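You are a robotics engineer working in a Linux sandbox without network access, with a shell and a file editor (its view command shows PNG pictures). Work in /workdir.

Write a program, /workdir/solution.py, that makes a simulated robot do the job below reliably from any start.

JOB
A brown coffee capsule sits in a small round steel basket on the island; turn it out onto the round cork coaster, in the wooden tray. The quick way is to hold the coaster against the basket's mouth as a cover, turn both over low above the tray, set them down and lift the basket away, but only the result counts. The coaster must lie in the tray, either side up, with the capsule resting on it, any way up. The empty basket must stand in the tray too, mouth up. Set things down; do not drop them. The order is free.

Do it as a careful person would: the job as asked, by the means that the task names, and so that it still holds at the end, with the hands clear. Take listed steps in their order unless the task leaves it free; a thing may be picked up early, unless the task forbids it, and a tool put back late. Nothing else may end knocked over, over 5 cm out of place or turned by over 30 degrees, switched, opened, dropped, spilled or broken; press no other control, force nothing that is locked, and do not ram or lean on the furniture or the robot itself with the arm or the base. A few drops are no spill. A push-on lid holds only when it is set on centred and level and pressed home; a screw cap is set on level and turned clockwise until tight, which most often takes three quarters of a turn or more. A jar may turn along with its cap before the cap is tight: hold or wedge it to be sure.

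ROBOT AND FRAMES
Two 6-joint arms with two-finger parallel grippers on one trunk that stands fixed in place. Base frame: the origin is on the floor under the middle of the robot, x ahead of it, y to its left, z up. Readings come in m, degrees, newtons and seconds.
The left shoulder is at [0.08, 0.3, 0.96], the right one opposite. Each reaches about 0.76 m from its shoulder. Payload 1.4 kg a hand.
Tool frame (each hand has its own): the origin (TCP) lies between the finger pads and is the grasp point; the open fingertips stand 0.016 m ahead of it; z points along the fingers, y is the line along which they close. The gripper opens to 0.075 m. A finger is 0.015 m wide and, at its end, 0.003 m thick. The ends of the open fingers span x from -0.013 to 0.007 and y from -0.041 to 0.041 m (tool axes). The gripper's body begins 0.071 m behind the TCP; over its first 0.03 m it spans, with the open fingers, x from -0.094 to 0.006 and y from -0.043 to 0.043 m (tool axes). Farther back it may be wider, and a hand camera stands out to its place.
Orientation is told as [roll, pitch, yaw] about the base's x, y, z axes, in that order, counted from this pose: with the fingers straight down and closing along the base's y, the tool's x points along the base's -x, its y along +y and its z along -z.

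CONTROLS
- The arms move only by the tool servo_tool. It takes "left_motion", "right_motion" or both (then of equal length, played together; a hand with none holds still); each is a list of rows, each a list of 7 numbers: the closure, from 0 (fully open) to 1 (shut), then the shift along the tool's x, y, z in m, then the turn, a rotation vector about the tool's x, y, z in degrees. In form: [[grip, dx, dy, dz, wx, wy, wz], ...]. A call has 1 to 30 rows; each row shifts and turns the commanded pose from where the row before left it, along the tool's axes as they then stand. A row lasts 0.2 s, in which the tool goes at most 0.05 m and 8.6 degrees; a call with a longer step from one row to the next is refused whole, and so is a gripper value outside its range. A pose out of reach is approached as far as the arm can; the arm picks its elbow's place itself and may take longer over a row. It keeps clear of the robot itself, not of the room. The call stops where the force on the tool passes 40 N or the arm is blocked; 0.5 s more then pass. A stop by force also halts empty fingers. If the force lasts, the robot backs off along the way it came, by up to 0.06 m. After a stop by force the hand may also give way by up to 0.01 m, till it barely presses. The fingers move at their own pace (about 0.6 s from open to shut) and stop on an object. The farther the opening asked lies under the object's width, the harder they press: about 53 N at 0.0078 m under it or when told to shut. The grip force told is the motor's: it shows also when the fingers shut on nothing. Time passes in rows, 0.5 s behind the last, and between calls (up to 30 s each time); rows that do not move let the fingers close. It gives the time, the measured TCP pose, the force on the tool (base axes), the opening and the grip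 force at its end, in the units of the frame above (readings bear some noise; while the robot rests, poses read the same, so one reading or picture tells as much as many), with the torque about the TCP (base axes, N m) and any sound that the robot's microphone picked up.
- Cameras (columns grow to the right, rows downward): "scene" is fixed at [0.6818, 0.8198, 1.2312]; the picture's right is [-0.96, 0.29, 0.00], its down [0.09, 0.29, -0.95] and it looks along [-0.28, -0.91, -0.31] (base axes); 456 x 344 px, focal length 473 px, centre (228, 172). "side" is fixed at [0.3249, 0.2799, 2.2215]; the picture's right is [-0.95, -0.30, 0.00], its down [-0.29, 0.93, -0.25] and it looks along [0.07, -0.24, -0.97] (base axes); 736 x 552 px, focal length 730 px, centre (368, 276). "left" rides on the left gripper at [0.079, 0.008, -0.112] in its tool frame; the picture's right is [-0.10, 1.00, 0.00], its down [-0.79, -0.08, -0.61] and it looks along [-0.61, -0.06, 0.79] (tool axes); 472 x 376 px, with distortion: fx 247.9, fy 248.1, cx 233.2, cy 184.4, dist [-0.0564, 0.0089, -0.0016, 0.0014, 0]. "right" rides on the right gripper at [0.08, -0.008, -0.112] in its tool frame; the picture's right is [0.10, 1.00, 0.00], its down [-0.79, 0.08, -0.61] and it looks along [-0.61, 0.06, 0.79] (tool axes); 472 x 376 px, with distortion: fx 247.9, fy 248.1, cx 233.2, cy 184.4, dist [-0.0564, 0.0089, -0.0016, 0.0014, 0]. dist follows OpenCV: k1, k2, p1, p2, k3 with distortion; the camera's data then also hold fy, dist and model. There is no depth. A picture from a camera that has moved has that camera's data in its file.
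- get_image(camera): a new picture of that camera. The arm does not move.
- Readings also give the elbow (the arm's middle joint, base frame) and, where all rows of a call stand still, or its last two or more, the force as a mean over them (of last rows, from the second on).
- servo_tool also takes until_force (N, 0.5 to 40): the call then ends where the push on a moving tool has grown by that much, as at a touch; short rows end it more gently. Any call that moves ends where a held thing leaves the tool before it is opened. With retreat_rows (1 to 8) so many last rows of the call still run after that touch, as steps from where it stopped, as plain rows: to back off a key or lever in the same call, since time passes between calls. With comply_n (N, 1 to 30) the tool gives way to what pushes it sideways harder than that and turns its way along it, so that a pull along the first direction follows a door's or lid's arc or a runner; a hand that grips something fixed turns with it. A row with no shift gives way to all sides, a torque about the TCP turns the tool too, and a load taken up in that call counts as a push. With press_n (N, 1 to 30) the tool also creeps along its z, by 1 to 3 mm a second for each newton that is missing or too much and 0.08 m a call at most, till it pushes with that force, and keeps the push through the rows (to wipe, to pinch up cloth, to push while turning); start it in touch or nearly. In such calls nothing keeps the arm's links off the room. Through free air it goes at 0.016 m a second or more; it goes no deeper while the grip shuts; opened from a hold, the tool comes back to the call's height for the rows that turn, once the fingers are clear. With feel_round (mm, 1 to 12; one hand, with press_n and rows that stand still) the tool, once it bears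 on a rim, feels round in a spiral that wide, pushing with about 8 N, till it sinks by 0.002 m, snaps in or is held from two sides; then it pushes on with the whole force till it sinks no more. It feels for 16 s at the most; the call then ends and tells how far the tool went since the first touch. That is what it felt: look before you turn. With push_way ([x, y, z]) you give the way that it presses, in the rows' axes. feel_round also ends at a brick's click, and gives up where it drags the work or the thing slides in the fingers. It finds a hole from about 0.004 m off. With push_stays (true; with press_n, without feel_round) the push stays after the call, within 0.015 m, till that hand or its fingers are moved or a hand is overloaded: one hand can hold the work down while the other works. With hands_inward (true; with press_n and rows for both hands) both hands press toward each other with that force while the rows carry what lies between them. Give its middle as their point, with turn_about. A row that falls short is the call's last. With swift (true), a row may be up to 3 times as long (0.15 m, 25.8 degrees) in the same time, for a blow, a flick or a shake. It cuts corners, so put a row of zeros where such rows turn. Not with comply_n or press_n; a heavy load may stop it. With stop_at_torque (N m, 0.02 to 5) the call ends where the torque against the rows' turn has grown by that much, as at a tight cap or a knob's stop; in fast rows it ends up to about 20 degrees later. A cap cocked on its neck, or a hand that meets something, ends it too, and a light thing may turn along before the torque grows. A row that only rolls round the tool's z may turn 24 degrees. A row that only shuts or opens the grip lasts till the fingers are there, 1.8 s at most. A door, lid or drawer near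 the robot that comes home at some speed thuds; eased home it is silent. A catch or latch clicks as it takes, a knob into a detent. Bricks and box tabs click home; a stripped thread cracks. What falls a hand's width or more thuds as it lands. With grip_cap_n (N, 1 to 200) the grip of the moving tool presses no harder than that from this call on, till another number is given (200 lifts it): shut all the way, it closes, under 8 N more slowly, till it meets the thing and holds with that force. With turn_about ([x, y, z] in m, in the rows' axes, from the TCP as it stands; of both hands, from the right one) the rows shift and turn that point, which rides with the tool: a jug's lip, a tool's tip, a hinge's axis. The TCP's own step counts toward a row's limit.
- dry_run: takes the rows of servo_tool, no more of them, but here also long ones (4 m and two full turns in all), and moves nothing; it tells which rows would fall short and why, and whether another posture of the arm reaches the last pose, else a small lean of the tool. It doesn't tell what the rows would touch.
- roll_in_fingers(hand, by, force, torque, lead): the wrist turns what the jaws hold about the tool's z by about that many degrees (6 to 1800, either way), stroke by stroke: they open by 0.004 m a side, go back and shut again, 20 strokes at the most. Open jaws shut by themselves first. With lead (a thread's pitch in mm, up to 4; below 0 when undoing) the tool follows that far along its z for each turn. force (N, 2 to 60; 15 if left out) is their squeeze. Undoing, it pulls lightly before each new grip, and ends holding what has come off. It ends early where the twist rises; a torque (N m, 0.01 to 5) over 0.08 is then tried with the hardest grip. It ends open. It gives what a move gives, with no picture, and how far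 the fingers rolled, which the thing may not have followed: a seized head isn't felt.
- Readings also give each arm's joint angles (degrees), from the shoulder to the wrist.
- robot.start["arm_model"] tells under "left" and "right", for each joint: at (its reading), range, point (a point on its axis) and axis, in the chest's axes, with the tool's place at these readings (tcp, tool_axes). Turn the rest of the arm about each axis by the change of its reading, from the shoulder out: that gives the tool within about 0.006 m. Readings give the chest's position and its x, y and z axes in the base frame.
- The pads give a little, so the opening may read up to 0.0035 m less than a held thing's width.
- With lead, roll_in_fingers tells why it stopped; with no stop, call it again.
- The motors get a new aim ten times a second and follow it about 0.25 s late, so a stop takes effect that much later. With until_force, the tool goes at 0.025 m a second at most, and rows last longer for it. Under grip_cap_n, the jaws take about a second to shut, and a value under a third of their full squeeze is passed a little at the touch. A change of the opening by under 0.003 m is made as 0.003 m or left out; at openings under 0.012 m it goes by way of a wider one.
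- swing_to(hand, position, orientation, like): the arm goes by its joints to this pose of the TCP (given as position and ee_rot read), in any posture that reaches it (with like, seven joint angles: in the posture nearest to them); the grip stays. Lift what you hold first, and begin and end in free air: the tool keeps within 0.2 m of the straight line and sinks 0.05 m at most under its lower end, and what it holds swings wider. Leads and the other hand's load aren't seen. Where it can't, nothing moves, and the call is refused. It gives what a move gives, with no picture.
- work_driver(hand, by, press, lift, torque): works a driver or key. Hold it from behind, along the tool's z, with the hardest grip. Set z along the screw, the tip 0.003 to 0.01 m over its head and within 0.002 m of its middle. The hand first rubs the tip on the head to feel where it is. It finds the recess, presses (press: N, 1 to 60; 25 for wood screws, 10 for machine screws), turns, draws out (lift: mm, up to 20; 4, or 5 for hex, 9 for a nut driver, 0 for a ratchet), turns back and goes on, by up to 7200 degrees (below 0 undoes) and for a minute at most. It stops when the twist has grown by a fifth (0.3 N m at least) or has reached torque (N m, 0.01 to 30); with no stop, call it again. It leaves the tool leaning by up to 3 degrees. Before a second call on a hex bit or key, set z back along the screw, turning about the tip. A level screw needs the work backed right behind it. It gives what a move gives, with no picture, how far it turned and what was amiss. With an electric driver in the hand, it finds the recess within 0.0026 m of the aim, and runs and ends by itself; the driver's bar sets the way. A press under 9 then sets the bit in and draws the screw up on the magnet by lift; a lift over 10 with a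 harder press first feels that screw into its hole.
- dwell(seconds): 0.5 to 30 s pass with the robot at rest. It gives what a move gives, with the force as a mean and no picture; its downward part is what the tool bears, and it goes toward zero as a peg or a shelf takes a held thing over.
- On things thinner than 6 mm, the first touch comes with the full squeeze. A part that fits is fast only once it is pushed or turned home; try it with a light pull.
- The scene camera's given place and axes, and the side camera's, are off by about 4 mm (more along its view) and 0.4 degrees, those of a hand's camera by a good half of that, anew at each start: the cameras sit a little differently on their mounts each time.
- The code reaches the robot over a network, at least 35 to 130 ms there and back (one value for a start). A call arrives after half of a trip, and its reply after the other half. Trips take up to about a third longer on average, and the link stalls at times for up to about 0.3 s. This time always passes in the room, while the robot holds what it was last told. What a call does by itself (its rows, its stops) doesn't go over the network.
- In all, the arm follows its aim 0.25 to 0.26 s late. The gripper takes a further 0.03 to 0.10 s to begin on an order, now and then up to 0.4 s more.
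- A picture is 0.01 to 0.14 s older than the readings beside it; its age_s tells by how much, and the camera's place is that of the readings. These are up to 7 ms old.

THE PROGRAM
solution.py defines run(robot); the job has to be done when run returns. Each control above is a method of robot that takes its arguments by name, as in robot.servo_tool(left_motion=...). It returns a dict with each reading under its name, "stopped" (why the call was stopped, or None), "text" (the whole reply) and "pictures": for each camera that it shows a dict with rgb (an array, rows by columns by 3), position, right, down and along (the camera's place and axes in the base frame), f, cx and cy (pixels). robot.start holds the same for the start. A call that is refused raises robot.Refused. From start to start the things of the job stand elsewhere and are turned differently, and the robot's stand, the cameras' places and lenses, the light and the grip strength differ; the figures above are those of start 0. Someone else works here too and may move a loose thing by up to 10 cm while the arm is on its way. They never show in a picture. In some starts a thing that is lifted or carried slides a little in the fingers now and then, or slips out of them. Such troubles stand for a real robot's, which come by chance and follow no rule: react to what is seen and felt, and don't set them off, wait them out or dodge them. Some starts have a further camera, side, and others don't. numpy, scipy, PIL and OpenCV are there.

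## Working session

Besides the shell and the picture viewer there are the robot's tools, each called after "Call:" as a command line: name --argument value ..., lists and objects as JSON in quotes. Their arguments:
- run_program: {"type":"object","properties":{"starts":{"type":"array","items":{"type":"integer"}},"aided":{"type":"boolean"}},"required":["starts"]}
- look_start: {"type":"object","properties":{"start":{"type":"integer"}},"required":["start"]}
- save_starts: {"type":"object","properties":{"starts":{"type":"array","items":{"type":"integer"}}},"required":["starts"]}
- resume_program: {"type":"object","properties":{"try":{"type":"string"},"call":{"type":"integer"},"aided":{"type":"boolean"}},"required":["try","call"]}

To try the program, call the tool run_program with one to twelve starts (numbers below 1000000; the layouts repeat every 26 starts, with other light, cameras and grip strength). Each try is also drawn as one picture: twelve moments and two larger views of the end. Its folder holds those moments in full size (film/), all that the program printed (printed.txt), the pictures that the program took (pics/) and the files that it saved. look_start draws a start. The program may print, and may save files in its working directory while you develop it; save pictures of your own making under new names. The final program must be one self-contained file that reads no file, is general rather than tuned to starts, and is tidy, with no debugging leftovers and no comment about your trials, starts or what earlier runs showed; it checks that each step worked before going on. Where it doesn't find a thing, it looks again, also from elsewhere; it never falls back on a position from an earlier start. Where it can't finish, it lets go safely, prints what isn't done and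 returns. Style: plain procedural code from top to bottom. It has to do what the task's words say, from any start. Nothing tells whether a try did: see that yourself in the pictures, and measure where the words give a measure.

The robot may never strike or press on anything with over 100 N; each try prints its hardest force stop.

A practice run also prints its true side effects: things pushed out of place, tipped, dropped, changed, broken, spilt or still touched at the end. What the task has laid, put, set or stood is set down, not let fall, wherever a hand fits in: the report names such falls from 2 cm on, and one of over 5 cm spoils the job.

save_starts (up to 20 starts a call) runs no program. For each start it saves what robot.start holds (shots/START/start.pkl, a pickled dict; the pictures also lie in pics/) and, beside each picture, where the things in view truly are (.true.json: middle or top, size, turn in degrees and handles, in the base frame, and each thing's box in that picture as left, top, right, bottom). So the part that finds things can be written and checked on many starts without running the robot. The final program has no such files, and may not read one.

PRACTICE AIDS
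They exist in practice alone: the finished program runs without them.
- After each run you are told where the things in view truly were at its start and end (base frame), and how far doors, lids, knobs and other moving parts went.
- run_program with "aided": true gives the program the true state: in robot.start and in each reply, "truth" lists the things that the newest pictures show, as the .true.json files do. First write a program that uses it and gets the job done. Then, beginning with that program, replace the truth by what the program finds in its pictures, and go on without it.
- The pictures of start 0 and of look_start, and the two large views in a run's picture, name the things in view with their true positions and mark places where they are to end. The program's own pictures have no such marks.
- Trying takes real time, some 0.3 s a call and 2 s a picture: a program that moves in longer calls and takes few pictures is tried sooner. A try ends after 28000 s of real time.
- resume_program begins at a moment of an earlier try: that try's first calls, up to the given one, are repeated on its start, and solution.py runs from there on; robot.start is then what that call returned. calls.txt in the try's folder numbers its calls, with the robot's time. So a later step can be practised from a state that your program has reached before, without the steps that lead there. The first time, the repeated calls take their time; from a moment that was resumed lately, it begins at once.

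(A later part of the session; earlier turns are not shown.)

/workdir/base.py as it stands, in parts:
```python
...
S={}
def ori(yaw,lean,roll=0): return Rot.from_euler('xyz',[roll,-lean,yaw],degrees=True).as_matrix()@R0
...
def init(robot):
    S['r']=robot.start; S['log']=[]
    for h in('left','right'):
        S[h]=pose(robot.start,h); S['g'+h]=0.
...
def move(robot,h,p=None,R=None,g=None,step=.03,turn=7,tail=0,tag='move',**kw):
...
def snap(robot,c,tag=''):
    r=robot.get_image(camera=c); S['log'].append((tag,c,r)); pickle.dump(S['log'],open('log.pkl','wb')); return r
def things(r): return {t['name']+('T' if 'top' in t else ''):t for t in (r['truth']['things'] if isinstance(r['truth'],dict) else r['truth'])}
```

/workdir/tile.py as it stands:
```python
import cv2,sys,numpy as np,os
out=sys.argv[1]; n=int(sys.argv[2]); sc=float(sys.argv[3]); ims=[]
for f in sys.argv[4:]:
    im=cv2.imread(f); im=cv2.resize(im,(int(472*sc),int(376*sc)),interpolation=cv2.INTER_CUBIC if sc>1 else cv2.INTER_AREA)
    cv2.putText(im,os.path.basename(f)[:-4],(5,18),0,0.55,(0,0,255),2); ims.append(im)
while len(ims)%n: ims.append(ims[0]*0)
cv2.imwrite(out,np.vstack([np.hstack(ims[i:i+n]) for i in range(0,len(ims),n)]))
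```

View /workdir/v/t.png

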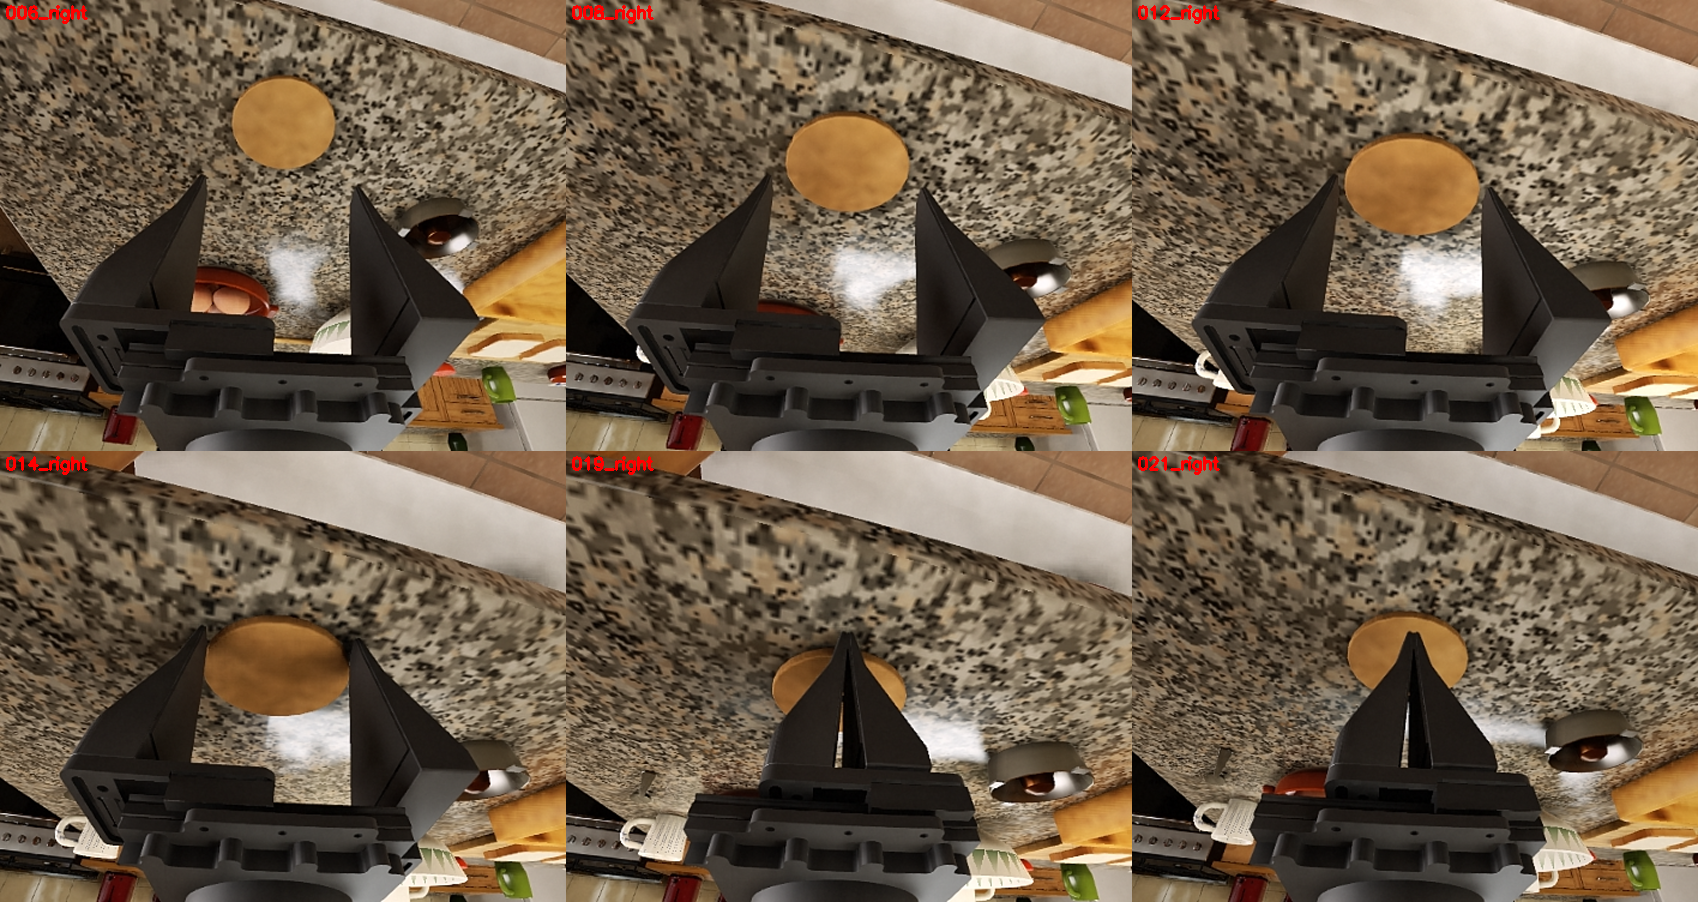

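```bash
cd /workdir; cat > e2.py <<'E'
def run(robot):
    init(robot); h='right'
    move(robot,h,S[h][0]+[0,0,.08])
    for lean,cap in [(10,5),(10,200),(0,15),(25,15)]:
        T=things(snap(robot,'side')); T.update(things(snap(robot,h))); c=np.array(T['cork coaster']['centre']); print('----',lean,cap,c)
        yaw=np.degrees(np.arctan2(c[1]+.3,c[0]-.06)); u=np.array([np.cos(np.radians(yaw)),np.sin(np.radians(yaw)),0])
        R=ori(yaw,lean); g=c-u*.036
        move(robot,h,g+[0,0,.04],R,g=0)
        move(robot,h,g+[0,0,-.005],step=.004,until_force=5)
        move(robot,h,S[h][0]+u*.015+[0,0,.002],step=.002); r=snap(robot,h); print(things(r)['cork coaster'])
        move(robot,h,g=.2,tail=2,grip_cap_n=cap); r=snap(robot,h); print(things(r)['cork coaster'])
        move(robot,h,S[h][0]+[0,0,.03],step=.01); r=snap(robot,h); print(things(r)['cork coaster'])
        move(robot,h,S[h][0]-[0,0,.02],step=.01)
        move(robot,h,g=0,tail=2)
        move(robot,h,S[h][0]+[-.03,0,.06])
E
cat base.py e2.py > solution.py
```

```text
(no output)
```

Call:
run_program --starts '[10]' --aided true

```text
start 10: the program ran to its end; ended at 57 s after 53 calls; force stops 0; side effects: none; picture: runs/004_start10/film.png
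truly, at the start (base frame, m): cork coaster middle [0.425, -0.244, 0.878], turned -22.0 degrees; wooden tray top [0.488, 0.229, 0.884], turned -98.0 degrees; coffee capsule middle [0.51, -0.07, 0.892], turned -90.0 degrees; moka basket middle [0.51, -0.07, 0.888], turned -90.0 degrees; wooden tray middle [0.488, 0.229, 0.895], turned -98.0 degrees; egg middle [0.733, -0.267, 0.9], turned 167.0 degrees; egg middle [0.745, -0.323, 0.9], turned 157.0 degrees; earthenware dish middle [0.75, -0.29, 0.891], turned 85.0 degrees
truly, at the end (base frame, m): cork coaster middle [0.464, -0.232, 0.878], turned 3.0 degrees; wooden tray top [0.488, 0.229, 0.884], turned -98.0 degrees; coffee capsule middle [0.51, -0.07, 0.892], turned -90.0 degrees; moka basket middle [0.51, -0.07, 0.888], turned -90.0 degrees; wooden tray middle [0.488, 0.229, 0.895], turned -98.0 degrees; egg middle [0.733, -0.267, 0.9], turned 167.0 degrees; egg middle [0.745, -0.323, 0.9], turned 157.0 degrees; earthenware dish middle [0.75, -0.29, 0.891], turned 85.0 degrees; egg middle [0.782, -0.275, 0.901], turned -50.0 degrees; teaspoon middle [0.73, -0.45, 0.877], turned -21.0 degrees; wide mixing bowl middle [0.77, -0.02, 0.913], turned -90.0 degrees
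, 77.6, 90.0, 0.1] stop=None
---- 25 15 [ 0.462 -0.235  0.878]
move       t=44.3 p=[ 0.4267 -0.2401  0.9157] rot=[-0.1, -23.6, 9.3] err=[ 0.2384  0.6463 -2.3   ] rerr=[-0.3  1.4  0.1] F=[2.8, 0.6, 1.6] M=[0.05, 0.09, 0.02] w=0.075 gf=0.1 q=[9.4, 11.4, 0.0, 107.4, 37.7, 90.2, 0.0] stop=None
move       t=47.0 p=[ 0.4266 -0.24    0.8909] rot=[-0.1, -24.7, 9.3] err=[ 0.1384  0.7463 17.9   ] rerr=[-0.1  0.3  0.1] F=[-0.2, 0.8, 0.0] M=[-0.03, 0.02, -0.03] w=0.075 gf=0.0 q=[9.3, 12.2, 0.0, 112.6, 30.5, 90.1, 0.0] stop=stopped in row 10 (right hand): the force on the tool changed by as much as was asked; the commanded pose now lies on the row's line, as far along as the tool got
move       t=49.2 p=[ 0.4406 -0.2387  0.8938] rot=[-0.2, -24.6, 9.3] err=[-0.8077 -1.0943  0.9   ] rerr=[-0.1  0.1 -0. ] F=[-4.6, -0.7, 0.6] M=[0.04, -0.04, -0.02] w=0.075 gf=0.0 q=[9.2, 14.8, 0.0, 108.5, 32.0, 90.1, -0.1] stop=None
{'name': 'cork coaster', 'centre': [0.463, -0.234, 0.878], 'size': [0.084, 0.084, 0.007], 'yaw': 3.0, 'tilt': 0, 'foot_top_z': [0.875, 0.882]}
move       t=51.1 p=[ 0.4411 -0.2396  0.8965] rot=[-0.3, -24.8, 9.2] err=[-0.3077 -1.9943  3.6   ] rerr=[-0.2 -0.1 -0.2] F=[-2.4, -0.1, 1.3] M=[-0.02, -0.02, 0.03] w=0.061 gf=0.0 q=[9.1, 14.7, 0.0, 108.2, 32.4, 90.2, -0.1] stop=None
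{'name': 'cork coaster', 'centre': [0.464, -0.232, 0.878], 'size': [0.084, 0.084, 0.007], 'yaw': 3.0, 'tilt': 0, 'foot_top_z': [0.875, 0.882]}
move       t=52.6 p=[ 0.4394 -0.24    0.9145] rot=[-0.3, -23.6, 9.2] err=[-2.0077 -2.3943 -8.4   ] rerr=[-0.4  1.1 -0.2] F=[-0.2, 0.1, -2.9] M=[0.0, -0.06, -0.01] w=0.061 gf=0.1 q=[9.1, 14.1, 0.0, 104.4, 38.0, 90.3, -0.1] stop=None
{'name': 'cork coaster', 'centre': [0.464, -0.232, 0.878], 'size': [0.084, 0.084, 0.007], 'yaw': 3.0, 'tilt': 0, 'foot_top_z': [0.875, 0.882]}
move       t=53.9 p=[ 0.4412 -0.24    0.9058] rot=[-0.3, -24.7, 9.2] err=[-0.2077 -2.3943  2.9   ] rerr=[-0.2 -0.  -0.2] F=[0.5, -0.3, 2.5] M=[-0.03, 0.11, -0.02] w=0.061 gf=0.1 q=[9.1, 14.1, 0.0, 106.6, 34.6, 90.3, -0.1] stop=None
move       t=55.3 p=[ 0.4411 -0.2397  0.9058] rot=[-0.3, -24.7, 9.2] err=[-0.3077 -2.0943  2.9   ] rerr=[-0.2 -0.  -0.2] F=[-1.0, 0.8, 2.3] M=[-0.03, 0.04, 0.0] w=0.075 gf=0.1 q=[9.1, 14.1, 0.0, 106.6, 34.6, 90.3, -0.1] stop=None
move       t=56.5 p=[ 0.411  -0.2404  0.956 ] rot=[-0.1, -23.7, 9.2] err=[-0.4077 -2.7943 -6.9   ] rerr=[-0.2  1.  -0.1] F=[0.1, -1.7, -1.3] M=[-0.01, -0.07, 0.05] w=0.075 gf=0.2 q=[9.8, 6.4, 0.0, 103.9, 46.1, 90.3, 0.5] stop=None
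```

```bash
cd /workdir; d=$(ls -d runs/* | tail -1); cut -c1-230 $d/printed.txt; python3 tile.py v/t.png 4 1 $(ls $d/pics/*_right.png | tail -16)
```

```text
move       t=1.3 p=[ 0.3038 -0.2996  0.9591] rot=[-0.3, 0.6, 0.6] err=[-2.1  0.1 -5.1] rerr=[-0.   0.7  0.1] F=[0.1, -0.7, -2.8] M=[-0.01, -0.07, -0.04] w=0.075 gf=0.1 q=[0.3, 4.2, 0.0, 105.1, 71.3, 90.3, -0.2] stop=None
---- 10 5 [ 0.425 -0.244  0.878]
move       t=2.9 p=[ 0.3856 -0.2513  0.9191] rot=[0.0, -9.5, 8.5] err=[-3.8164 -1.8406  1.1   ] rerr=[-0.1  0.5 -0.2] F=[-7.3, -1.5, -1.3] M=[-0.03, 0.0, -0.01] w=0.075 gf=0.1 q=[8.5, 14.5, 0.0, 101.2, 54.7, 90.0, -0.1] stop=None
move       t=5.6 p=[ 0.3898 -0.2506  0.8913] rot=[0.0, -10.3, 8.4] err=[ 0.3836 -1.1406 18.3   ] rerr=[ 0.  -0.3 -0.3] F=[-0.2, -0.2, -0.2] M=[0.03, 0.01, 0.02] w=0.075 gf=0.0 q=[8.5, 16.3, 0.0, 105.4, 48.0, 90.0, 0.0] stop=stoppe
move       t=7.9 p=[ 0.4023 -0.2489  0.8943] rot=[0.0, -10.3, 8.6] err=[-2.3265 -0.5748  1.    ] rerr=[-0.   0.   0.2] F=[-3.7, -0.2, -1.3] M=[-0.02, -0.05, 0.07] w=0.075 gf=0.0 q=[8.5, 18.7, 0.0, 101.6, 49.4, 89.9, -0.1] stop=Non
{'name': 'cork coaster', 'centre': [0.428, -0.245, 0.878], 'size': [0.084, 0.084, 0.007], 'yaw': -23.0, 'tilt': 0, 'foot_top_z': [0.875, 0.882]}
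move       t=10.0 p=[ 0.4041 -0.2482  0.8962] rot=[0.1, -10.4, 8.5] err=[-0.5265  0.1252  2.9   ] rerr=[ 0.1 -0.1  0.1] F=[-2.0, -1.0, 0.5] M=[0.03, -0.01, 0.01] w=0.0603 gf=0.4 q=[8.6, 18.9, 0.0, 100.9, 49.9, 90.0, 0.0] stop=None
{'name': 'cork coaster', 'centre': [0.433, -0.243, 0.878], 'size': [0.084, 0.084, 0.007], 'yaw': -17.0, 'tilt': 0, 'foot_top_z': [0.875, 0.882]}
move       t=11.5 p=[ 0.4023 -0.2495  0.916 ] rot=[0.1, -8.9, 8.4] err=[-2.3265 -1.1748 -7.3   ] rerr=[-0.1  1.4  0. ] F=[-2.6, -0.2, -3.4] M=[0.01, -0.08, -0.03] w=0.0603 gf=0.1 q=[8.4, 18.7, 0.0, 96.4, 55.9, 89.9, 0.0] stop=None
{'name': 'cork coaster', 'centre': [0.433, -0.243, 0.878], 'size': [0.084, 0.084, 0.007], 'yaw': -17.0, 'tilt': 0, 'foot_top_z': [0.875, 0.882]}
move       t=12.9 p=[ 0.4044 -0.2482  0.9051] rot=[0.0, -10.0, 8.5] err=[-0.2265  0.1252  1.8   ] rerr=[-0.   0.3  0.1] F=[2.7, -0.2, 1.6] M=[-0.05, 0.03, 0.04] w=0.0603 gf=0.1 q=[8.5, 18.8, 0.0, 98.9, 52.3, 90.0, 0.0] stop=None
move       t=14.2 p=[ 0.4045 -0.248   0.905 ] rot=[0.0, -10.1, 8.5] err=[-0.1265  0.3252  1.7   ] rerr=[-0.   0.2  0.1] F=[2.0, -0.2, 0.8] M=[0.0, 0.06, 0.04] w=0.075 gf=0.1 q=[8.6, 18.8, 0.0, 98.9, 52.3, 90.0, 0.1] stop=None
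move       t=15.4 p=[ 0.3731 -0.249   0.9574] rot=[0.1, -9.3, 8.5] err=[-1.5265 -0.6748 -5.9   ] rerr=[-0.   1.   0.1] F=[-0.6, -1.2, -3.5] M=[0.0, -0.05, 0.04] w=0.075 gf=0.0 q=[9.2, 11.0, 0.0, 96.8, 63.0, 90.0, 0.6] stop=None
---- 10 200 [ 0.433 -0.243  0.878]
move       t=16.7 p=[ 0.3964 -0.2464  0.9213] rot=[0.0, -10.2, 8.9] err=[-1.0131  2.0382  3.3   ] rerr=[ 0.  -0.2  0.2] F=[0.3, -0.3, 0.9] M=[0.0, 0.06, -0.05] w=0.075 gf=0.1 q=[9.0, 16.2, 0.0, 98.5, 55.1, 90.0, 0.1] stop=None
move       t=19.4 p=[ 0.3959 -0.2463  0.8913] rot=[0.1, -10.1, 8.9] err=[-1.5131  2.1382 18.3   ] rerr=[ 0.1 -0.1  0.2] F=[-0.6, 0.7, 0.2] M=[-0.03, -0.05, 0.04] w=0.075 gf=0.1 q=[9.1, 17.8, 0.0, 103.4, 48.7, 90.0, 0.1] stop=stopp
move       t=21.7 p=[ 0.4098 -0.2446  0.8941] rot=[0.1, -10.0, 8.9] err=[-0.9279 -0.5659  0.8   ] rerr=[-0.   0.1 -0. ] F=[-4.8, -0.6, -0.5] M=[-0.02, -0.06, 0.0] w=0.075 gf=0.1 q=[9.0, 20.7, 0.0, 98.9, 50.4, 89.9, 0.1] stop=None
{'name': 'cork coaster', 'centre': [0.436, -0.239, 0.878], 'size': [0.084, 0.084, 0.007], 'yaw': -15.0, 'tilt': 0, 'foot_top_z': [0.875, 0.882]}
move       t=23.6 p=[ 0.4101 -0.2441  0.8946] rot=[0.2, -10.1, 8.9] err=[-0.6279 -0.0659  1.3   ] rerr=[0.1 0.  0. ] F=[-1.4, 0.1, -0.1] M=[0.03, 0.04, -0.03] w=0.06 gf=0.0 q=[9.0, 20.6, 0.0, 98.9, 50.4, 89.8, 0.1] stop=None
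{'name': 'cork coaster', 'centre': [0.448, -0.237, 0.878], 'size': [0.084, 0.084, 0.007], 'yaw': 1.0, 'tilt': 0, 'foot_top_z': [0.875, 0.882]}
move       t=25.1 p=[ 0.4088 -0.2448  0.9165] rot=[0.2, -8.9, 8.8] err=[-1.9279 -0.7659 -6.8   ] rerr=[-0.1  1.2 -0.1] F=[2.1, 0.6, -3.8] M=[0.01, -0.05, -0.04] w=0.06 gf=0.2 q=[8.9, 20.4, 0.0, 94.1, 56.7, 89.9, 0.1] stop=None
{'name': 'cork coaster', 'centre': [0.448, -0.237, 0.878], 'size': [0.084, 0.084, 0.007], 'yaw': 1.0, 'tilt': 0, 'foot_top_z': [0.875, 0.882]}
move       t=26.4 p=[ 0.4112 -0.2437  0.9049] rot=[0.2, -9.9, 8.9] err=[0.4721 0.3341 1.6   ] rerr=[0.1 0.2 0. ] F=[2.3, -0.4, 1.3] M=[-0.02, 0.05, -0.01] w=0.06 gf=0.0 q=[9.0, 20.4, 0.0, 96.7, 52.9, 89.9, 0.1] stop=None
move       t=27.8 p=[ 0.4115 -0.244   0.9049] rot=[0.2, -10.0, 8.9] err=[0.7721 0.0341 1.6   ] rerr=[0.1 0.1 0. ] F=[2.3, 1.2, 1.2] M=[0.0, 0.01, -0.01] w=0.075 gf=0.0 q=[9.0, 20.4, 0.0, 96.7, 52.9, 89.8, 0.1] stop=None
move       t=29.0 p=[ 0.3807 -0.2458  0.9576] rot=[0.1, -8.9, 9.0] err=[-0.0279 -1.7659 -5.7   ] rerr=[-0.2  1.2  0.1] F=[2.2, -0.8, -1.0] M=[0.06, -0.01, 0.07] w=0.075 gf=0.1 q=[9.5, 13.1, 0.0, 94.2, 63.8, 89.9, 0.5] stop=None
---- 0 15 [ 0.448 -0.237  0.878]
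move       t=30.2 p=[ 0.4113 -0.2429  0.9192] rot=[0.1, 0.2, 9.4] err=[-1.1654 -0.1302  1.2   ] rerr=[0.1 0.2 0.2] F=[-5.5, -1.0, -1.4] M=[0.03, 0.01, -0.02] w=0.075 gf=0.0 q=[9.2, 29.5, 0.0, 81.1, 69.5, 89.9, -0.2] stop=None
move       t=32.9 p=[ 0.413  -0.2422  0.8913] rot=[0.1, -0.3, 9.4] err=[ 0.5346  0.5698 18.3   ] rerr=[ 0.1 -0.3  0.2] F=[4.0, 1.3, 1.4] M=[-0.06, 0.05, -0.01] w=0.075 gf=0.2 q=[9.3, 30.7, 0.0, 85.7, 63.3, 89.9, -0.1] stop=stopped
move       t=35.1 p=[ 0.4258 -0.2402  0.8942] rot=[0.0, 0.2, 9.4] err=[-2.0061 -0.4041  0.9   ] rerr=[-0.2  0.5 -0. ] F=[-5.8, -0.2, -1.1] M=[0.03, -0.01, -0.02] w=0.075 gf=0.1 q=[9.3, 33.9, 0.0, 80.1, 66.2, 90.0, -0.1] stop=None
{'name': 'cork coaster', 'centre': [0.451, -0.235, 0.878], 'size': [0.084, 0.084, 0.007], 'yaw': 2.0, 'tilt': 0, 'foot_top_z': [0.875, 0.882]}
move       t=37.2 p=[ 0.4261 -0.2411  0.894 ] rot=[0.0, 0.3, 9.5] err=[-1.7061 -1.3041  0.7   ] rerr=[-0.2  0.6  0.1] F=[-4.3, -0.1, -0.8] M=[-0.03, -0.03, -0.03] w=0.06 gf=0.1 q=[9.2, 34.0, 0.0, 79.9, 66.3, 90.0, -0.3] stop=None
{'name': 'cork coaster', 'centre': [0.462, -0.234, 0.878], 'size': [0.084, 0.084, 0.007], 'yaw': 2.0, 'tilt': 0, 'foot_top_z': [0.875, 0.882]}
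move       t=38.7 p=[ 0.4261 -0.2409  0.9173] rot=[0.0, 1.0, 9.5] err=[-1.7061 -1.1041 -6.    ] rerr=[-0.3  1.3  0.1] F=[-1.6, 1.4, -1.6] M=[0.0, -0.03, -0.01] w=0.06 gf=0.1 q=[9.2, 34.0, 0.0, 74.7, 72.2, 90.0, -0.3] stop=None
{'name': 'cork coaster', 'centre': [0.462, -0.235, 0.878], 'size': [0.084, 0.084, 0.007], 'yaw': 2.0, 'tilt': 0, 'foot_top_z': [0.875, 0.882]}
move       t=40.0 p=[ 0.428  -0.2407  0.9044] rot=[0.0, 0.2, 9.5] err=[ 0.1939 -0.9041  1.1   ] rerr=[-0.2  0.5  0.1] F=[2.6, 1.6, 1.4] M=[0.02, 0.0, 0.02] w=0.06 gf=0.1 q=[9.2, 34.0, 0.0, 77.5, 68.7, 90.0, -0.3] stop=None
move       t=41.5 p=[ 0.4283 -0.2408  0.9041] rot=[0.0, 0.2, 9.5] err=[ 0.4939 -1.0041  0.8   ] rerr=[-0.2  0.5  0.1] F=[1.7, 1.1, 1.4] M=[-0.02, 0.04, -0.01] w=0.075 gf=0.1 q=[9.2, 34.0, 0.0, 77.6, 68.5, 90.0, -0.3] stop=None
move       t=42.6 p=[ 0.3973 -0.2431  0.9565] rot=[0.0, 1.2, 9.5] err=[-0.5061 -3.3041 -6.8   ] rerr=[-0.3  1.5  0.1] F=[2.8, 0.4, -2.2] M=[0.0, -0.03, 0.03] w=0.075 gf=0.1 q=[9.6, 26.8, 0.0, 76.9, 77.6, 90.0, 0.1] stop=None
---- 25 15 [ 0.462 -0.235  0.878]
move       t=44.3 p=[ 0.4267 -0.2401  0.9157] rot=[-0.1, -23.6, 9.3] err=[ 0.2384  0.6463 -2.3   ] rerr=[-0.3  1.4  0.1] F=[2.8, 0.6, 1.6] M=[0.05, 0.09, 0.02] w=0.075 gf=0.1 q=[9.4, 11.4, 0.0, 107.4, 37.7, 90.2, 0.0] stop=None
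move       t=47.0 p=[ 0.4266 -0.24    0.8909] rot=[-0.1, -24.7, 9.3] err=[ 0.1384  0.7463 17.9   ] rerr=[-0.1  0.3  0.1] F=[-0.2, 0.8, 0.0] M=[-0.03, 0.02, -0.03] w=0.075 gf=0.0 q=[9.3, 12.2, 0.0, 112.6, 30.5, 90.1, 0.0] stop=stop
move       t=49.2 p=[ 0.4406 -0.2387  0.8938] rot=[-0.2, -24.6, 9.3] err=[-0.8077 -1.0943  0.9   ] rerr=[-0.1  0.1 -0. ] F=[-4.6, -0.7, 0.6] M=[0.04, -0.04, -0.02] w=0.075 gf=0.0 q=[9.2, 14.8, 0.0, 108.5, 32.0, 90.1, -0.1] stop=No
{'name': 'cork coaster', 'centre': [0.463, -0.234, 0.878], 'size': [0.084, 0.084, 0.007], 'yaw': 3.0, 'tilt': 0, 'foot_top_z': [0.875, 0.882]}
move       t=51.1 p=[ 0.4411 -0.2396  0.8965] rot=[-0.3, -24.8, 9.2] err=[-0.3077 -1.9943  3.6   ] rerr=[-0.2 -0.1 -0.2] F=[-2.4, -0.1, 1.3] M=[-0.02, -0.02, 0.03] w=0.061 gf=0.0 q=[9.1, 14.7, 0.0, 108.2, 32.4, 90.2, -0.1] stop=No
{'name': 'cork coaster', 'centre': [0.464, -0.232, 0.878], 'size': [0.084, 0.084, 0.007], 'yaw': 3.0, 'tilt': 0, 'foot_top_z': [0.875, 0.882]}
move       t=52.6 p=[ 0.4394 -0.24    0.9145] rot=[-0.3, -23.6, 9.2] err=[-2.0077 -2.3943 -8.4   ] rerr=[-0.4  1.1 -0.2] F=[-0.2, 0.1, -2.9] M=[0.0, -0.06, -0.01] w=0.061 gf=0.1 q=[9.1, 14.1, 0.0, 104.4, 38.0, 90.3, -0.1] stop=Non
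{'name': 'cork coaster', 'centre': [0.464, -0.232, 0.878], 'size': [0.084, 0.084, 0.007], 'yaw': 3.0, 'tilt': 0, 'foot_top_z': [0.875, 0.882]}
move       t=53.9 p=[ 0.4412 -0.24    0.9058] rot=[-0.3, -24.7, 9.2] err=[-0.2077 -2.3943  2.9   ] rerr=[-0.2 -0.  -0.2] F=[0.5, -0.3, 2.5] M=[-0.03, 0.11, -0.02] w=0.061 gf=0.1 q=[9.1, 14.1, 0.0, 106.6, 34.6, 90.3, -0.1] stop=Non
move       t=55.3 p=[ 0.4411 -0.2397  0.9058] rot=[-0.3, -24.7, 9.2] err=[-0.3077 -2.0943  2.9   ] rerr=[-0.2 -0.  -0.2] F=[-1.0, 0.8, 2.3] M=[-0.03, 0.04, 0.0] w=0.075 gf=0.1 q=[9.1, 14.1, 0.0, 106.6, 34.6, 90.3, -0.1] stop=None
move       t=56.5 p=[ 0.411  -0.2404  0.956 ] rot=[-0.1, -23.7, 9.2] err=[-0.4077 -2.7943 -6.9   ] rerr=[-0.2  1.  -0.1] F=[0.1, -1.7, -1.3] M=[-0.01, -0.07, 0.05] w=0.075 gf=0.2 q=[9.8, 6.4, 0.0, 103.9, 46.1, 90.3, 0.5] stop=None
```

View /workdir/v/t.png

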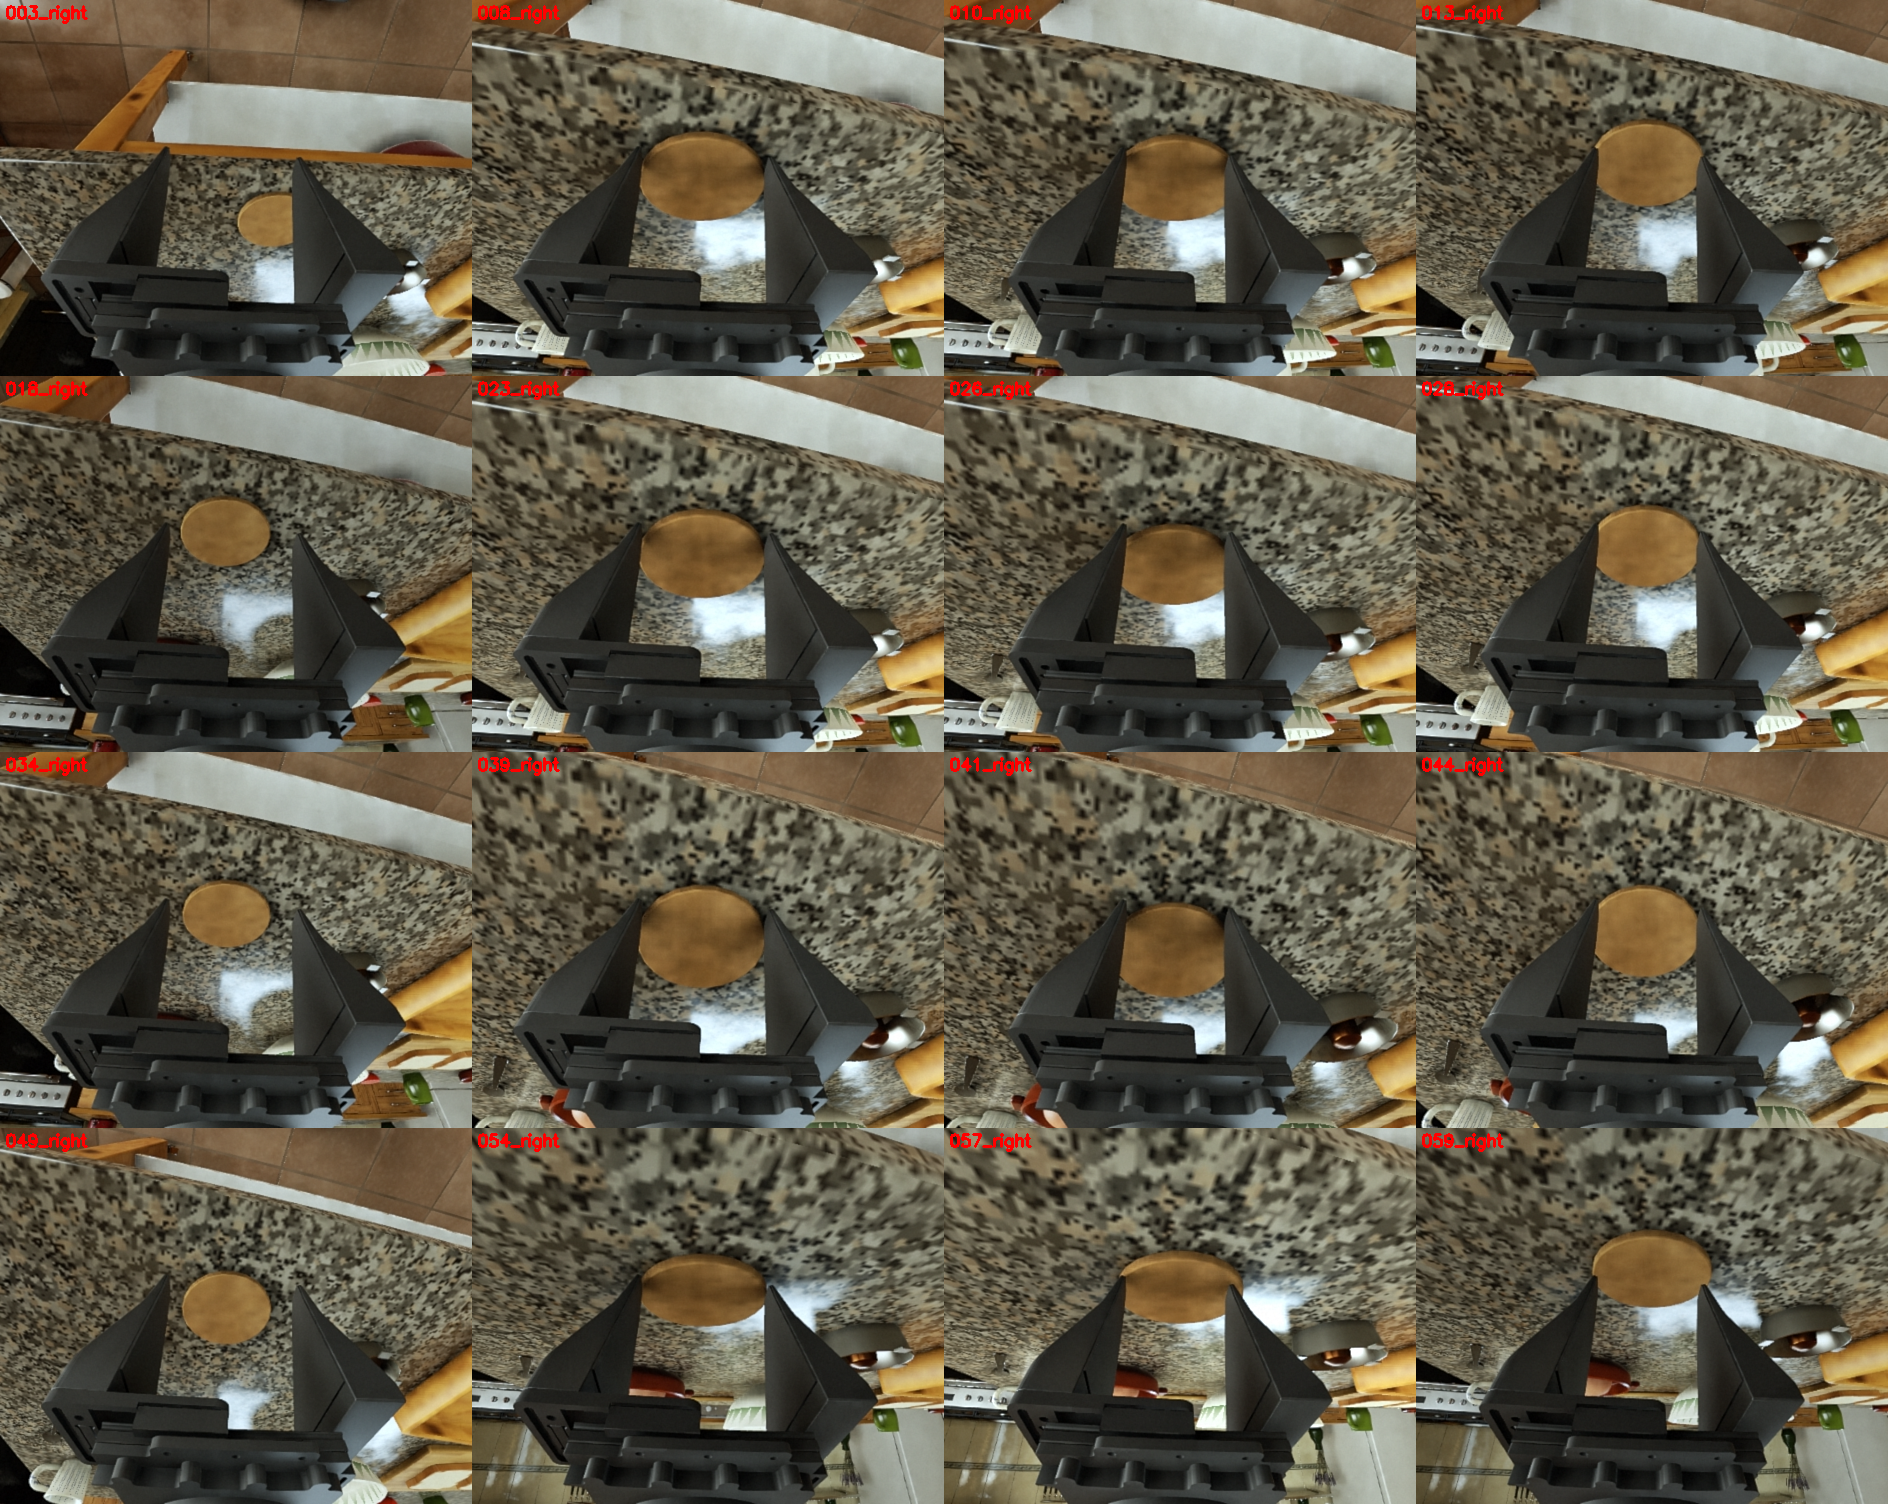

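```bash
cd /workdir; cat > e2.py <<'E'
def run(robot):
    init(robot); h='right'
    move(robot,h,S[h][0]+[0,0,.08])
    for lean,cap,dz in [(10,8,-.001),(0,200,-.001),(20,15,-.002)]:
        T=things(snap(robot,'side')); T.update(things(snap(robot,h))); c=np.array(T['cork coaster']['centre']); print('----',lean,cap,c)
        yaw=np.degrees(np.arctan2(c[1]+.3,c[0]-.06)); u=np.array([np.cos(np.radians(yaw)),np.sin(np.radians(yaw)),0])
        R=ori(yaw,lean); g=c-u*.036
        move(robot,h,g+[0,0,.04],R,g=0)
        move(robot,h,g+[0,0,-.005],step=.004,until_force=5)
        move(robot,h,S[h][0]+u*.022+[0,0,dz],step=.002); r=snap(robot,h); print(things(r)['cork coaster'])
        for gg in (.05,.1):
            move(robot,h,g=gg,tail=2,grip_cap_n=cap); r=snap(robot,h); print(things(r)['cork coaster'])
        move(robot,h,S[h][0]+[0,0,.03],step=.01); r=snap(robot,h); print(things(r)['cork coaster'])
        move(robot,h,S[h][0]-[0,0,.02],step=.01)
        move(robot,h,g=0,tail=2)
        move(robot,h,S[h][0]+[-.03,0,.06])
E
cat base.py e2.py > solution.py
```

```text
(no output)
```

Call:
run_program --starts '[19]' --aided true

```text
start 19: the program ran to its end; ended at 48 s after 46 calls; force stops 0; side effects: none; picture: runs/005_start19/film.png
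truly, at the start (base frame, m): cork coaster middle [0.377, -0.232, 0.878], turned -21.0 degrees; wooden tray top [0.453, 0.215, 0.884], turned 89.0 degrees; coffee capsule middle [0.46, -0.07, 0.892], turned -90.0 degrees; moka basket middle [0.46, -0.07, 0.888], turned -90.0 degrees; wooden tray middle [0.453, 0.215, 0.895], turned 89.0 degrees; egg middle [0.695, -0.323, 0.9], turned 157.0 degrees; egg middle [0.683, -0.267, 0.9], turned 167.0 degrees; teaspoon middle [0.68, -0.45, 0.877], turned -21.0 degrees; earthenware dish middle [0.7, -0.29, 0.891], turned 85.0 degrees
truly, at the end (base frame, m): cork coaster middle [0.42, -0.216, 0.878], turned -28.0 degrees; wooden tray top [0.453, 0.215, 0.884], turned 89.0 degrees; coffee capsule middle [0.46, -0.07, 0.892], turned -90.0 degrees; moka basket middle [0.46, -0.07, 0.888], turned -90.0 degrees; egg middle [0.683, -0.267, 0.9], turned 167.0 degrees; egg middle [0.695, -0.323, 0.9], turned 157.0 degrees; earthenware dish middle [0.7, -0.29, 0.891], turned 85.0 degrees; wooden tray middle [0.453, 0.215, 0.895], turned 89.0 degrees; egg middle [0.732, -0.275, 0.901], turned -50.0 degrees; teaspoon middle [0.68, -0.45, 0.877], turned -21.0 degrees; wide mixing bowl middle [0.72, -0.02, 0.913], turned -90.0 degrees
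6 18.3   ] rerr=[ 0.   0.2 -0.2] F=[0.5, 0.6, 0.8] M=[-0.04, 0.05, 0.0] w=0.0749 gf=0.0 q=[12.8, 5.0, 0.0, 119.8, 35.4, 90.0, 0.2] stop=stopped in row 10 (right hand): the force on the tool changed by as much as was asked; the commanded pose now lies on the row's line, as far along as the tool got
move       t=39.7 p=[ 0.3736 -0.2286  0.8912] rot=[0.3, -16.3, 13.0] err=[-18.648   -4.2971   1.9   ] rerr=[-0.6  3.5  0.5] F=[-7.2, -1.7, 3.7] M=[0.1, 0.02, 0.07] w=0.0749 gf=0.0 q=[12.7, 8.6, 0.0, 115.3, 39.8, 89.6, -0.3] stop=None
{'name': 'cork coaster', 'centre': [0.406, -0.221, 0.878], 'size': [0.084, 0.084, 0.007], 'yaw': -25.0, 'tilt': 0, 'foot_top_z': [0.875, 0.882]}
move       t=41.0 p=[ 0.374  -0.2281  0.8911] rot=[0.4, -16.1, 12.9] err=[-18.248   -3.7971   1.8   ] rerr=[-0.5  3.7  0.4] F=[-5.8, -0.8, 2.9] M=[0.08, 0.09, 0.1] w=0.072 gf=0.2 q=[12.7, 8.9, 0.0, 115.0, 40.0, 89.6, -0.2] stop=None
{'name': 'cork coaster', 'centre': [0.406, -0.22, 0.878], 'size': [0.084, 0.084, 0.007], 'yaw': -26.0, 'tilt': 0, 'foot_top_z': [0.875, 0.882]}
move       t=42.5 p=[ 0.3885 -0.225   0.8934] rot=[0.4, -19.7, 12.9] err=[-3.748  -0.6971  4.1   ] rerr=[0.3 0.2 0.4] F=[-2.7, -0.5, 1.4] M=[0.04, 0.06, 0.01] w=0.0659 gf=0.1 q=[12.7, 8.8, 0.0, 114.9, 36.5, 89.5, -0.2] stop=None
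{'name': 'cork coaster', 'centre': [0.419, -0.216, 0.878], 'size': [0.084, 0.084, 0.007], 'yaw': -28.0, 'tilt': 0, 'foot_top_z': [0.875, 0.882]}
move       t=44.2 p=[ 0.3892 -0.2249  0.9135] rot=[0.3, -18.9, 12.8] err=[-3.048  -0.5971 -5.8   ] rerr=[-0.   0.9  0.3] F=[-0.6, -0.5, -3.1] M=[0.04, -0.04, 0.07] w=0.0659 gf=0.1 q=[12.7, 8.3, 0.0, 110.7, 42.1, 89.6, -0.2] stop=None
{'name': 'cork coaster', 'centre': [0.42, -0.216, 0.878], 'size': [0.084, 0.084, 0.007], 'yaw': -28.0, 'tilt': 0, 'foot_top_z': [0.875, 0.882]}
move       t=45.5 p=[ 0.3919 -0.2242  0.9035] rot=[0.3, -20.2, 12.8] err=[-0.348   0.1029  4.2   ] rerr=[ 0.3 -0.3  0.3] F=[1.3, -0.5, 1.8] M=[0.04, 0.12, 0.02] w=0.0659 gf=0.0 q=[12.7, 8.4, 0.0, 113.1, 38.2, 89.7, -0.1] stop=None
move       t=47.0 p=[ 0.3924 -0.2244  0.9026] rot=[0.3, -20.2, 12.8] err=[ 0.152  -0.0971  3.3   ] rerr=[ 0.3 -0.3  0.3] F=[0.0, 0.8, 1.1] M=[0.02, 0.07, 0.01] w=0.0749 gf=0.1 q=[12.6, 8.6, 0.0, 113.1, 38.1, 89.6, -0.2] stop=None
move       t=48.1 p=[ 0.3621 -0.2266  0.9536] rot=[0.1, -19.0, 12.7] err=[-0.148  -2.2971 -5.7   ] rerr=[-0.2  0.8  0.1] F=[0.8, -0.6, -2.2] M=[0.05, -0.04, 0.06] w=0.0749 gf=0.1 q=[13.7, 0.8, 0.0, 109.4, 50.7, 90.3, 0.9] stop=None
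```

```bash
cd /workdir; d=$(ls -d runs/* | tail -1); cut -c1-190 $d/printed.txt | sed 's/rerr=.*F=/F=/; s/M=.*w=/w=/; s/q=.*//; s/.size.*.yaw/yaw/'
```

```text
move       t=1.2 p=[ 0.2909 -0.3769  0.9612] rot=[-0.2, 0.8, 0.6] err=[-1.4  0.9 -3. ] F=[-1.7, 0.8, -2.5] w=0.0749 gf=0.1 
---- 10 8 [ 0.377 -0.232  0.878]
move       t=3.2 p=[ 0.3436 -0.2395  0.9221] rot=[0.1, -10.5, 12.1] err=[1.7993 0.0506 4.1   ] F=[0.1, 0.0, 2.6] w=0.0749 gf=0.1 
move       t=6.0 p=[ 0.3418 -0.2397  0.8915] rot=[0.2, -10.3, 12.0] err=[-0.0007 -0.1494 18.5   ] F=[0.8, 0.4, 1.7] w=0.0749 gf=0.1 
move       t=8.9 p=[ 0.3476 -0.2379  0.8911] rot=[0.2, -7.1, 12.2] err=[-15.7107  -2.8143   0.6   ] F=[-8.7, -1.3, 1.2] w=0.0749 gf=0.1 
{'name': 'cork coaster', 'centre': [0.377, -0.232, 0.878], yaw': -21.0, 'tilt': 0, 'foot_top_z': [0.875, 0.882]}
move       t=10.8 p=[ 0.355  -0.2369  0.8914] rot=[0.1, -8.3, 12.3] err=[-8.3107 -1.8143  0.9   ] F=[-1.3, -0.2, 0.9] w=0.0709 gf=0.1 
{'name': 'cork coaster', 'centre': [0.386, -0.228, 0.878], yaw': -24.0, 'tilt': 0, 'foot_top_z': [0.875, 0.882]}
move       t=12.0 p=[ 0.3555 -0.2369  0.8913] rot=[0.1, -8.5, 12.2] err=[-7.8107 -1.8143  0.8   ] F=[-2.3, -0.5, 1.1] w=0.068 gf=0.1 
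{'name': 'cork coaster', 'centre': [0.389, -0.228, 0.878], yaw': -22.0, 'tilt': 0, 'foot_top_z': [0.875, 0.882]}
move       t=14.0 p=[ 0.3622 -0.2351  0.9161] rot=[0.2, -9.5, 12.1] err=[-1.1107 -0.0143 -4.4   ] F=[1.3, 0.7, -0.3] w=0.068 gf=0.0 
{'name': 'cork coaster', 'centre': [0.391, -0.228, 0.878], yaw': -23.0, 'tilt': 0, 'foot_top_z': [0.875, 0.882]}
move       t=15.3 p=[ 0.3633 -0.2347  0.9031] rot=[0.1, -10.5, 12.1] err=[-0.0107  0.3857  2.6   ] F=[-2.7, -1.1, 0.6] w=0.068 gf=0.0 
move       t=16.7 p=[ 0.3632 -0.235   0.903 ] rot=[0.1, -10.4, 12.1] err=[-0.1107  0.0857  2.5   ] F=[-0.8, -1.1, 1.3] w=0.0749 gf=0.2 
move       t=17.9 p=[ 0.3309 -0.2368  0.956 ] rot=[0.2, -9.3, 12.1] err=[-2.4107 -1.7143 -4.5   ] F=[0.1, -0.3, -1.7] w=0.0749 gf=0.1 
---- 0 200 [ 0.391 -0.228  0.878]
move       t=19.2 p=[ 0.3547 -0.2343  0.9191] rot=[-0.1, 0.1, 12.5] err=[-1.1226  1.3519  1.1   ] F=[-6.4, -1.1, -1.9] w=0.0749 gf=0.0 
move       t=21.8 p=[ 0.3559 -0.2338  0.8914] rot=[-0.2, -0.1, 12.5] err=[ 0.0774  1.8519 18.4   ] F=[-2.0, -1.1, 0.1] w=0.0749 gf=0.0 
move       t=24.8 p=[ 0.371  -0.2309  0.8914] rot=[-0.3, 0.8, 12.5] err=[-6.3973 -1.7761  1.    ] F=[-4.6, -0.3, 0.4] w=0.0749 gf=0.2 
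{'name': 'cork coaster', 'centre': [0.397, -0.223, 0.879], yaw': -21.0, 'tilt': 0, 'foot_top_z': [0.875, 0.882]}
move       t=26.1 p=[ 0.3718 -0.2311  0.8924] rot=[-0.2, 0.7, 12.6] err=[-5.5973 -1.9761  2.    ] F=[-3.5, -0.5, 2.2] w=0.0698 gf=0.4 
{'name': 'cork coaster', 'centre': [0.402, -0.222, 0.878], yaw': -24.0, 'tilt': 0, 'foot_top_z': [0.875, 0.882]}
move       t=27.4 p=[ 0.3722 -0.2309  0.8925] rot=[-0.3, 0.6, 12.4] err=[-5.1973 -1.7761  2.1   ] F=[-2.8, 0.5, 0.5] w=0.067 gf=0.0 
{'name': 'cork coaster', 'centre': [0.404, -0.221, 0.878], yaw': -26.0, 'tilt': 0, 'foot_top_z': [0.875, 0.882]}
move       t=29.0 p=[ 0.3746 -0.2306  0.9138] rot=[-0.3, 1.2, 12.3] err=[-2.7973 -1.4761 -6.6   ] F=[-1.1, -0.2, -2.6] w=0.067 gf=0.0 
{'name': 'cork coaster', 'centre': [0.406, -0.221, 0.878], yaw': -25.0, 'tilt': 0, 'foot_top_z': [0.875, 0.882]}
move       t=30.3 p=[ 0.3772 -0.23    0.9023] rot=[-0.3, 0.0, 12.4] err=[-0.1973 -0.8761  1.9   ] F=[1.0, 1.6, 1.5] w=0.067 gf=0.0 
move       t=31.5 p=[ 0.3772 -0.23    0.9023] rot=[-0.4, 0.0, 12.4] err=[-0.1973 -0.8761  1.9   ] F=[-0.2, 0.0, -0.1] w=0.0749 gf=0.1 
move       t=32.7 p=[ 0.3468 -0.2317  0.9551] rot=[-0.3, 1.2, 12.4] err=[-0.5973 -2.5761 -5.3   ] F=[1.4, 0.3, -2.4] w=0.0749 gf=0.1 
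---- 20 15 [ 0.406 -0.221  0.878]
move       t=34.1 p=[ 0.3714 -0.2285  0.9178] rot=[0.1, -19.1, 12.6] err=[ 0.4968  0.5134 -0.2   ] F=[4.7, 1.3, 1.6] w=0.0749 gf=0.0 
move       t=36.7 p=[ 0.3708 -0.2292  0.8913] rot=[0.1, -19.8, 12.6] err=[-0.1032 -0.1866 18.3   ] F=[0.5, 0.6, 0.8] w=0.0749 gf=0.0 
move       t=39.7 p=[ 0.3736 -0.2286  0.8912] rot=[0.3, -16.3, 13.0] err=[-18.648   -4.2971   1.9   ] F=[-7.2, -1.7, 3.7] w=0.0749 gf=0.0 
{'name': 'cork coaster', 'centre': [0.406, -0.221, 0.878], yaw': -25.0, 'tilt': 0, 'foot_top_z': [0.875, 0.882]}
move       t=41.0 p=[ 0.374  -0.2281  0.8911] rot=[0.4, -16.1, 12.9] err=[-18.248   -3.7971   1.8   ] F=[-5.8, -0.8, 2.9] w=0.072 gf=0.2 
{'name': 'cork coaster', 'centre': [0.406, -0.22, 0.878], yaw': -26.0, 'tilt': 0, 'foot_top_z': [0.875, 0.882]}
move       t=42.5 p=[ 0.3885 -0.225   0.8934] rot=[0.4, -19.7, 12.9] err=[-3.748  -0.6971  4.1   ] F=[-2.7, -0.5, 1.4] w=0.0659 gf=0.1 
{'name': 'cork coaster', 'centre': [0.419, -0.216, 0.878], yaw': -28.0, 'tilt': 0, 'foot_top_z': [0.875, 0.882]}
move       t=44.2 p=[ 0.3892 -0.2249  0.9135] rot=[0.3, -18.9, 12.8] err=[-3.048  -0.5971 -5.8   ] F=[-0.6, -0.5, -3.1] w=0.0659 gf=0.1 
{'name': 'cork coaster', 'centre': [0.42, -0.216, 0.878], yaw': -28.0, 'tilt': 0, 'foot_top_z': [0.875, 0.882]}
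move       t=45.5 p=[ 0.3919 -0.2242  0.9035] rot=[0.3, -20.2, 12.8] err=[-0.348   0.1029  4.2   ] F=[1.3, -0.5, 1.8] w=0.0659 gf=0.0 
move       t=47.0 p=[ 0.3924 -0.2244  0.9026] rot=[0.3, -20.2, 12.8] err=[ 0.152  -0.0971  3.3   ] F=[0.0, 0.8, 1.1] w=0.0749 gf=0.1 
move       t=48.1 p=[ 0.3621 -0.2266  0.9536] rot=[0.1, -19.0, 12.7] err=[-0.148  -2.2971 -5.7   ] F=[0.8, -0.6, -2.2] w=0.0749 gf=0.1 
```

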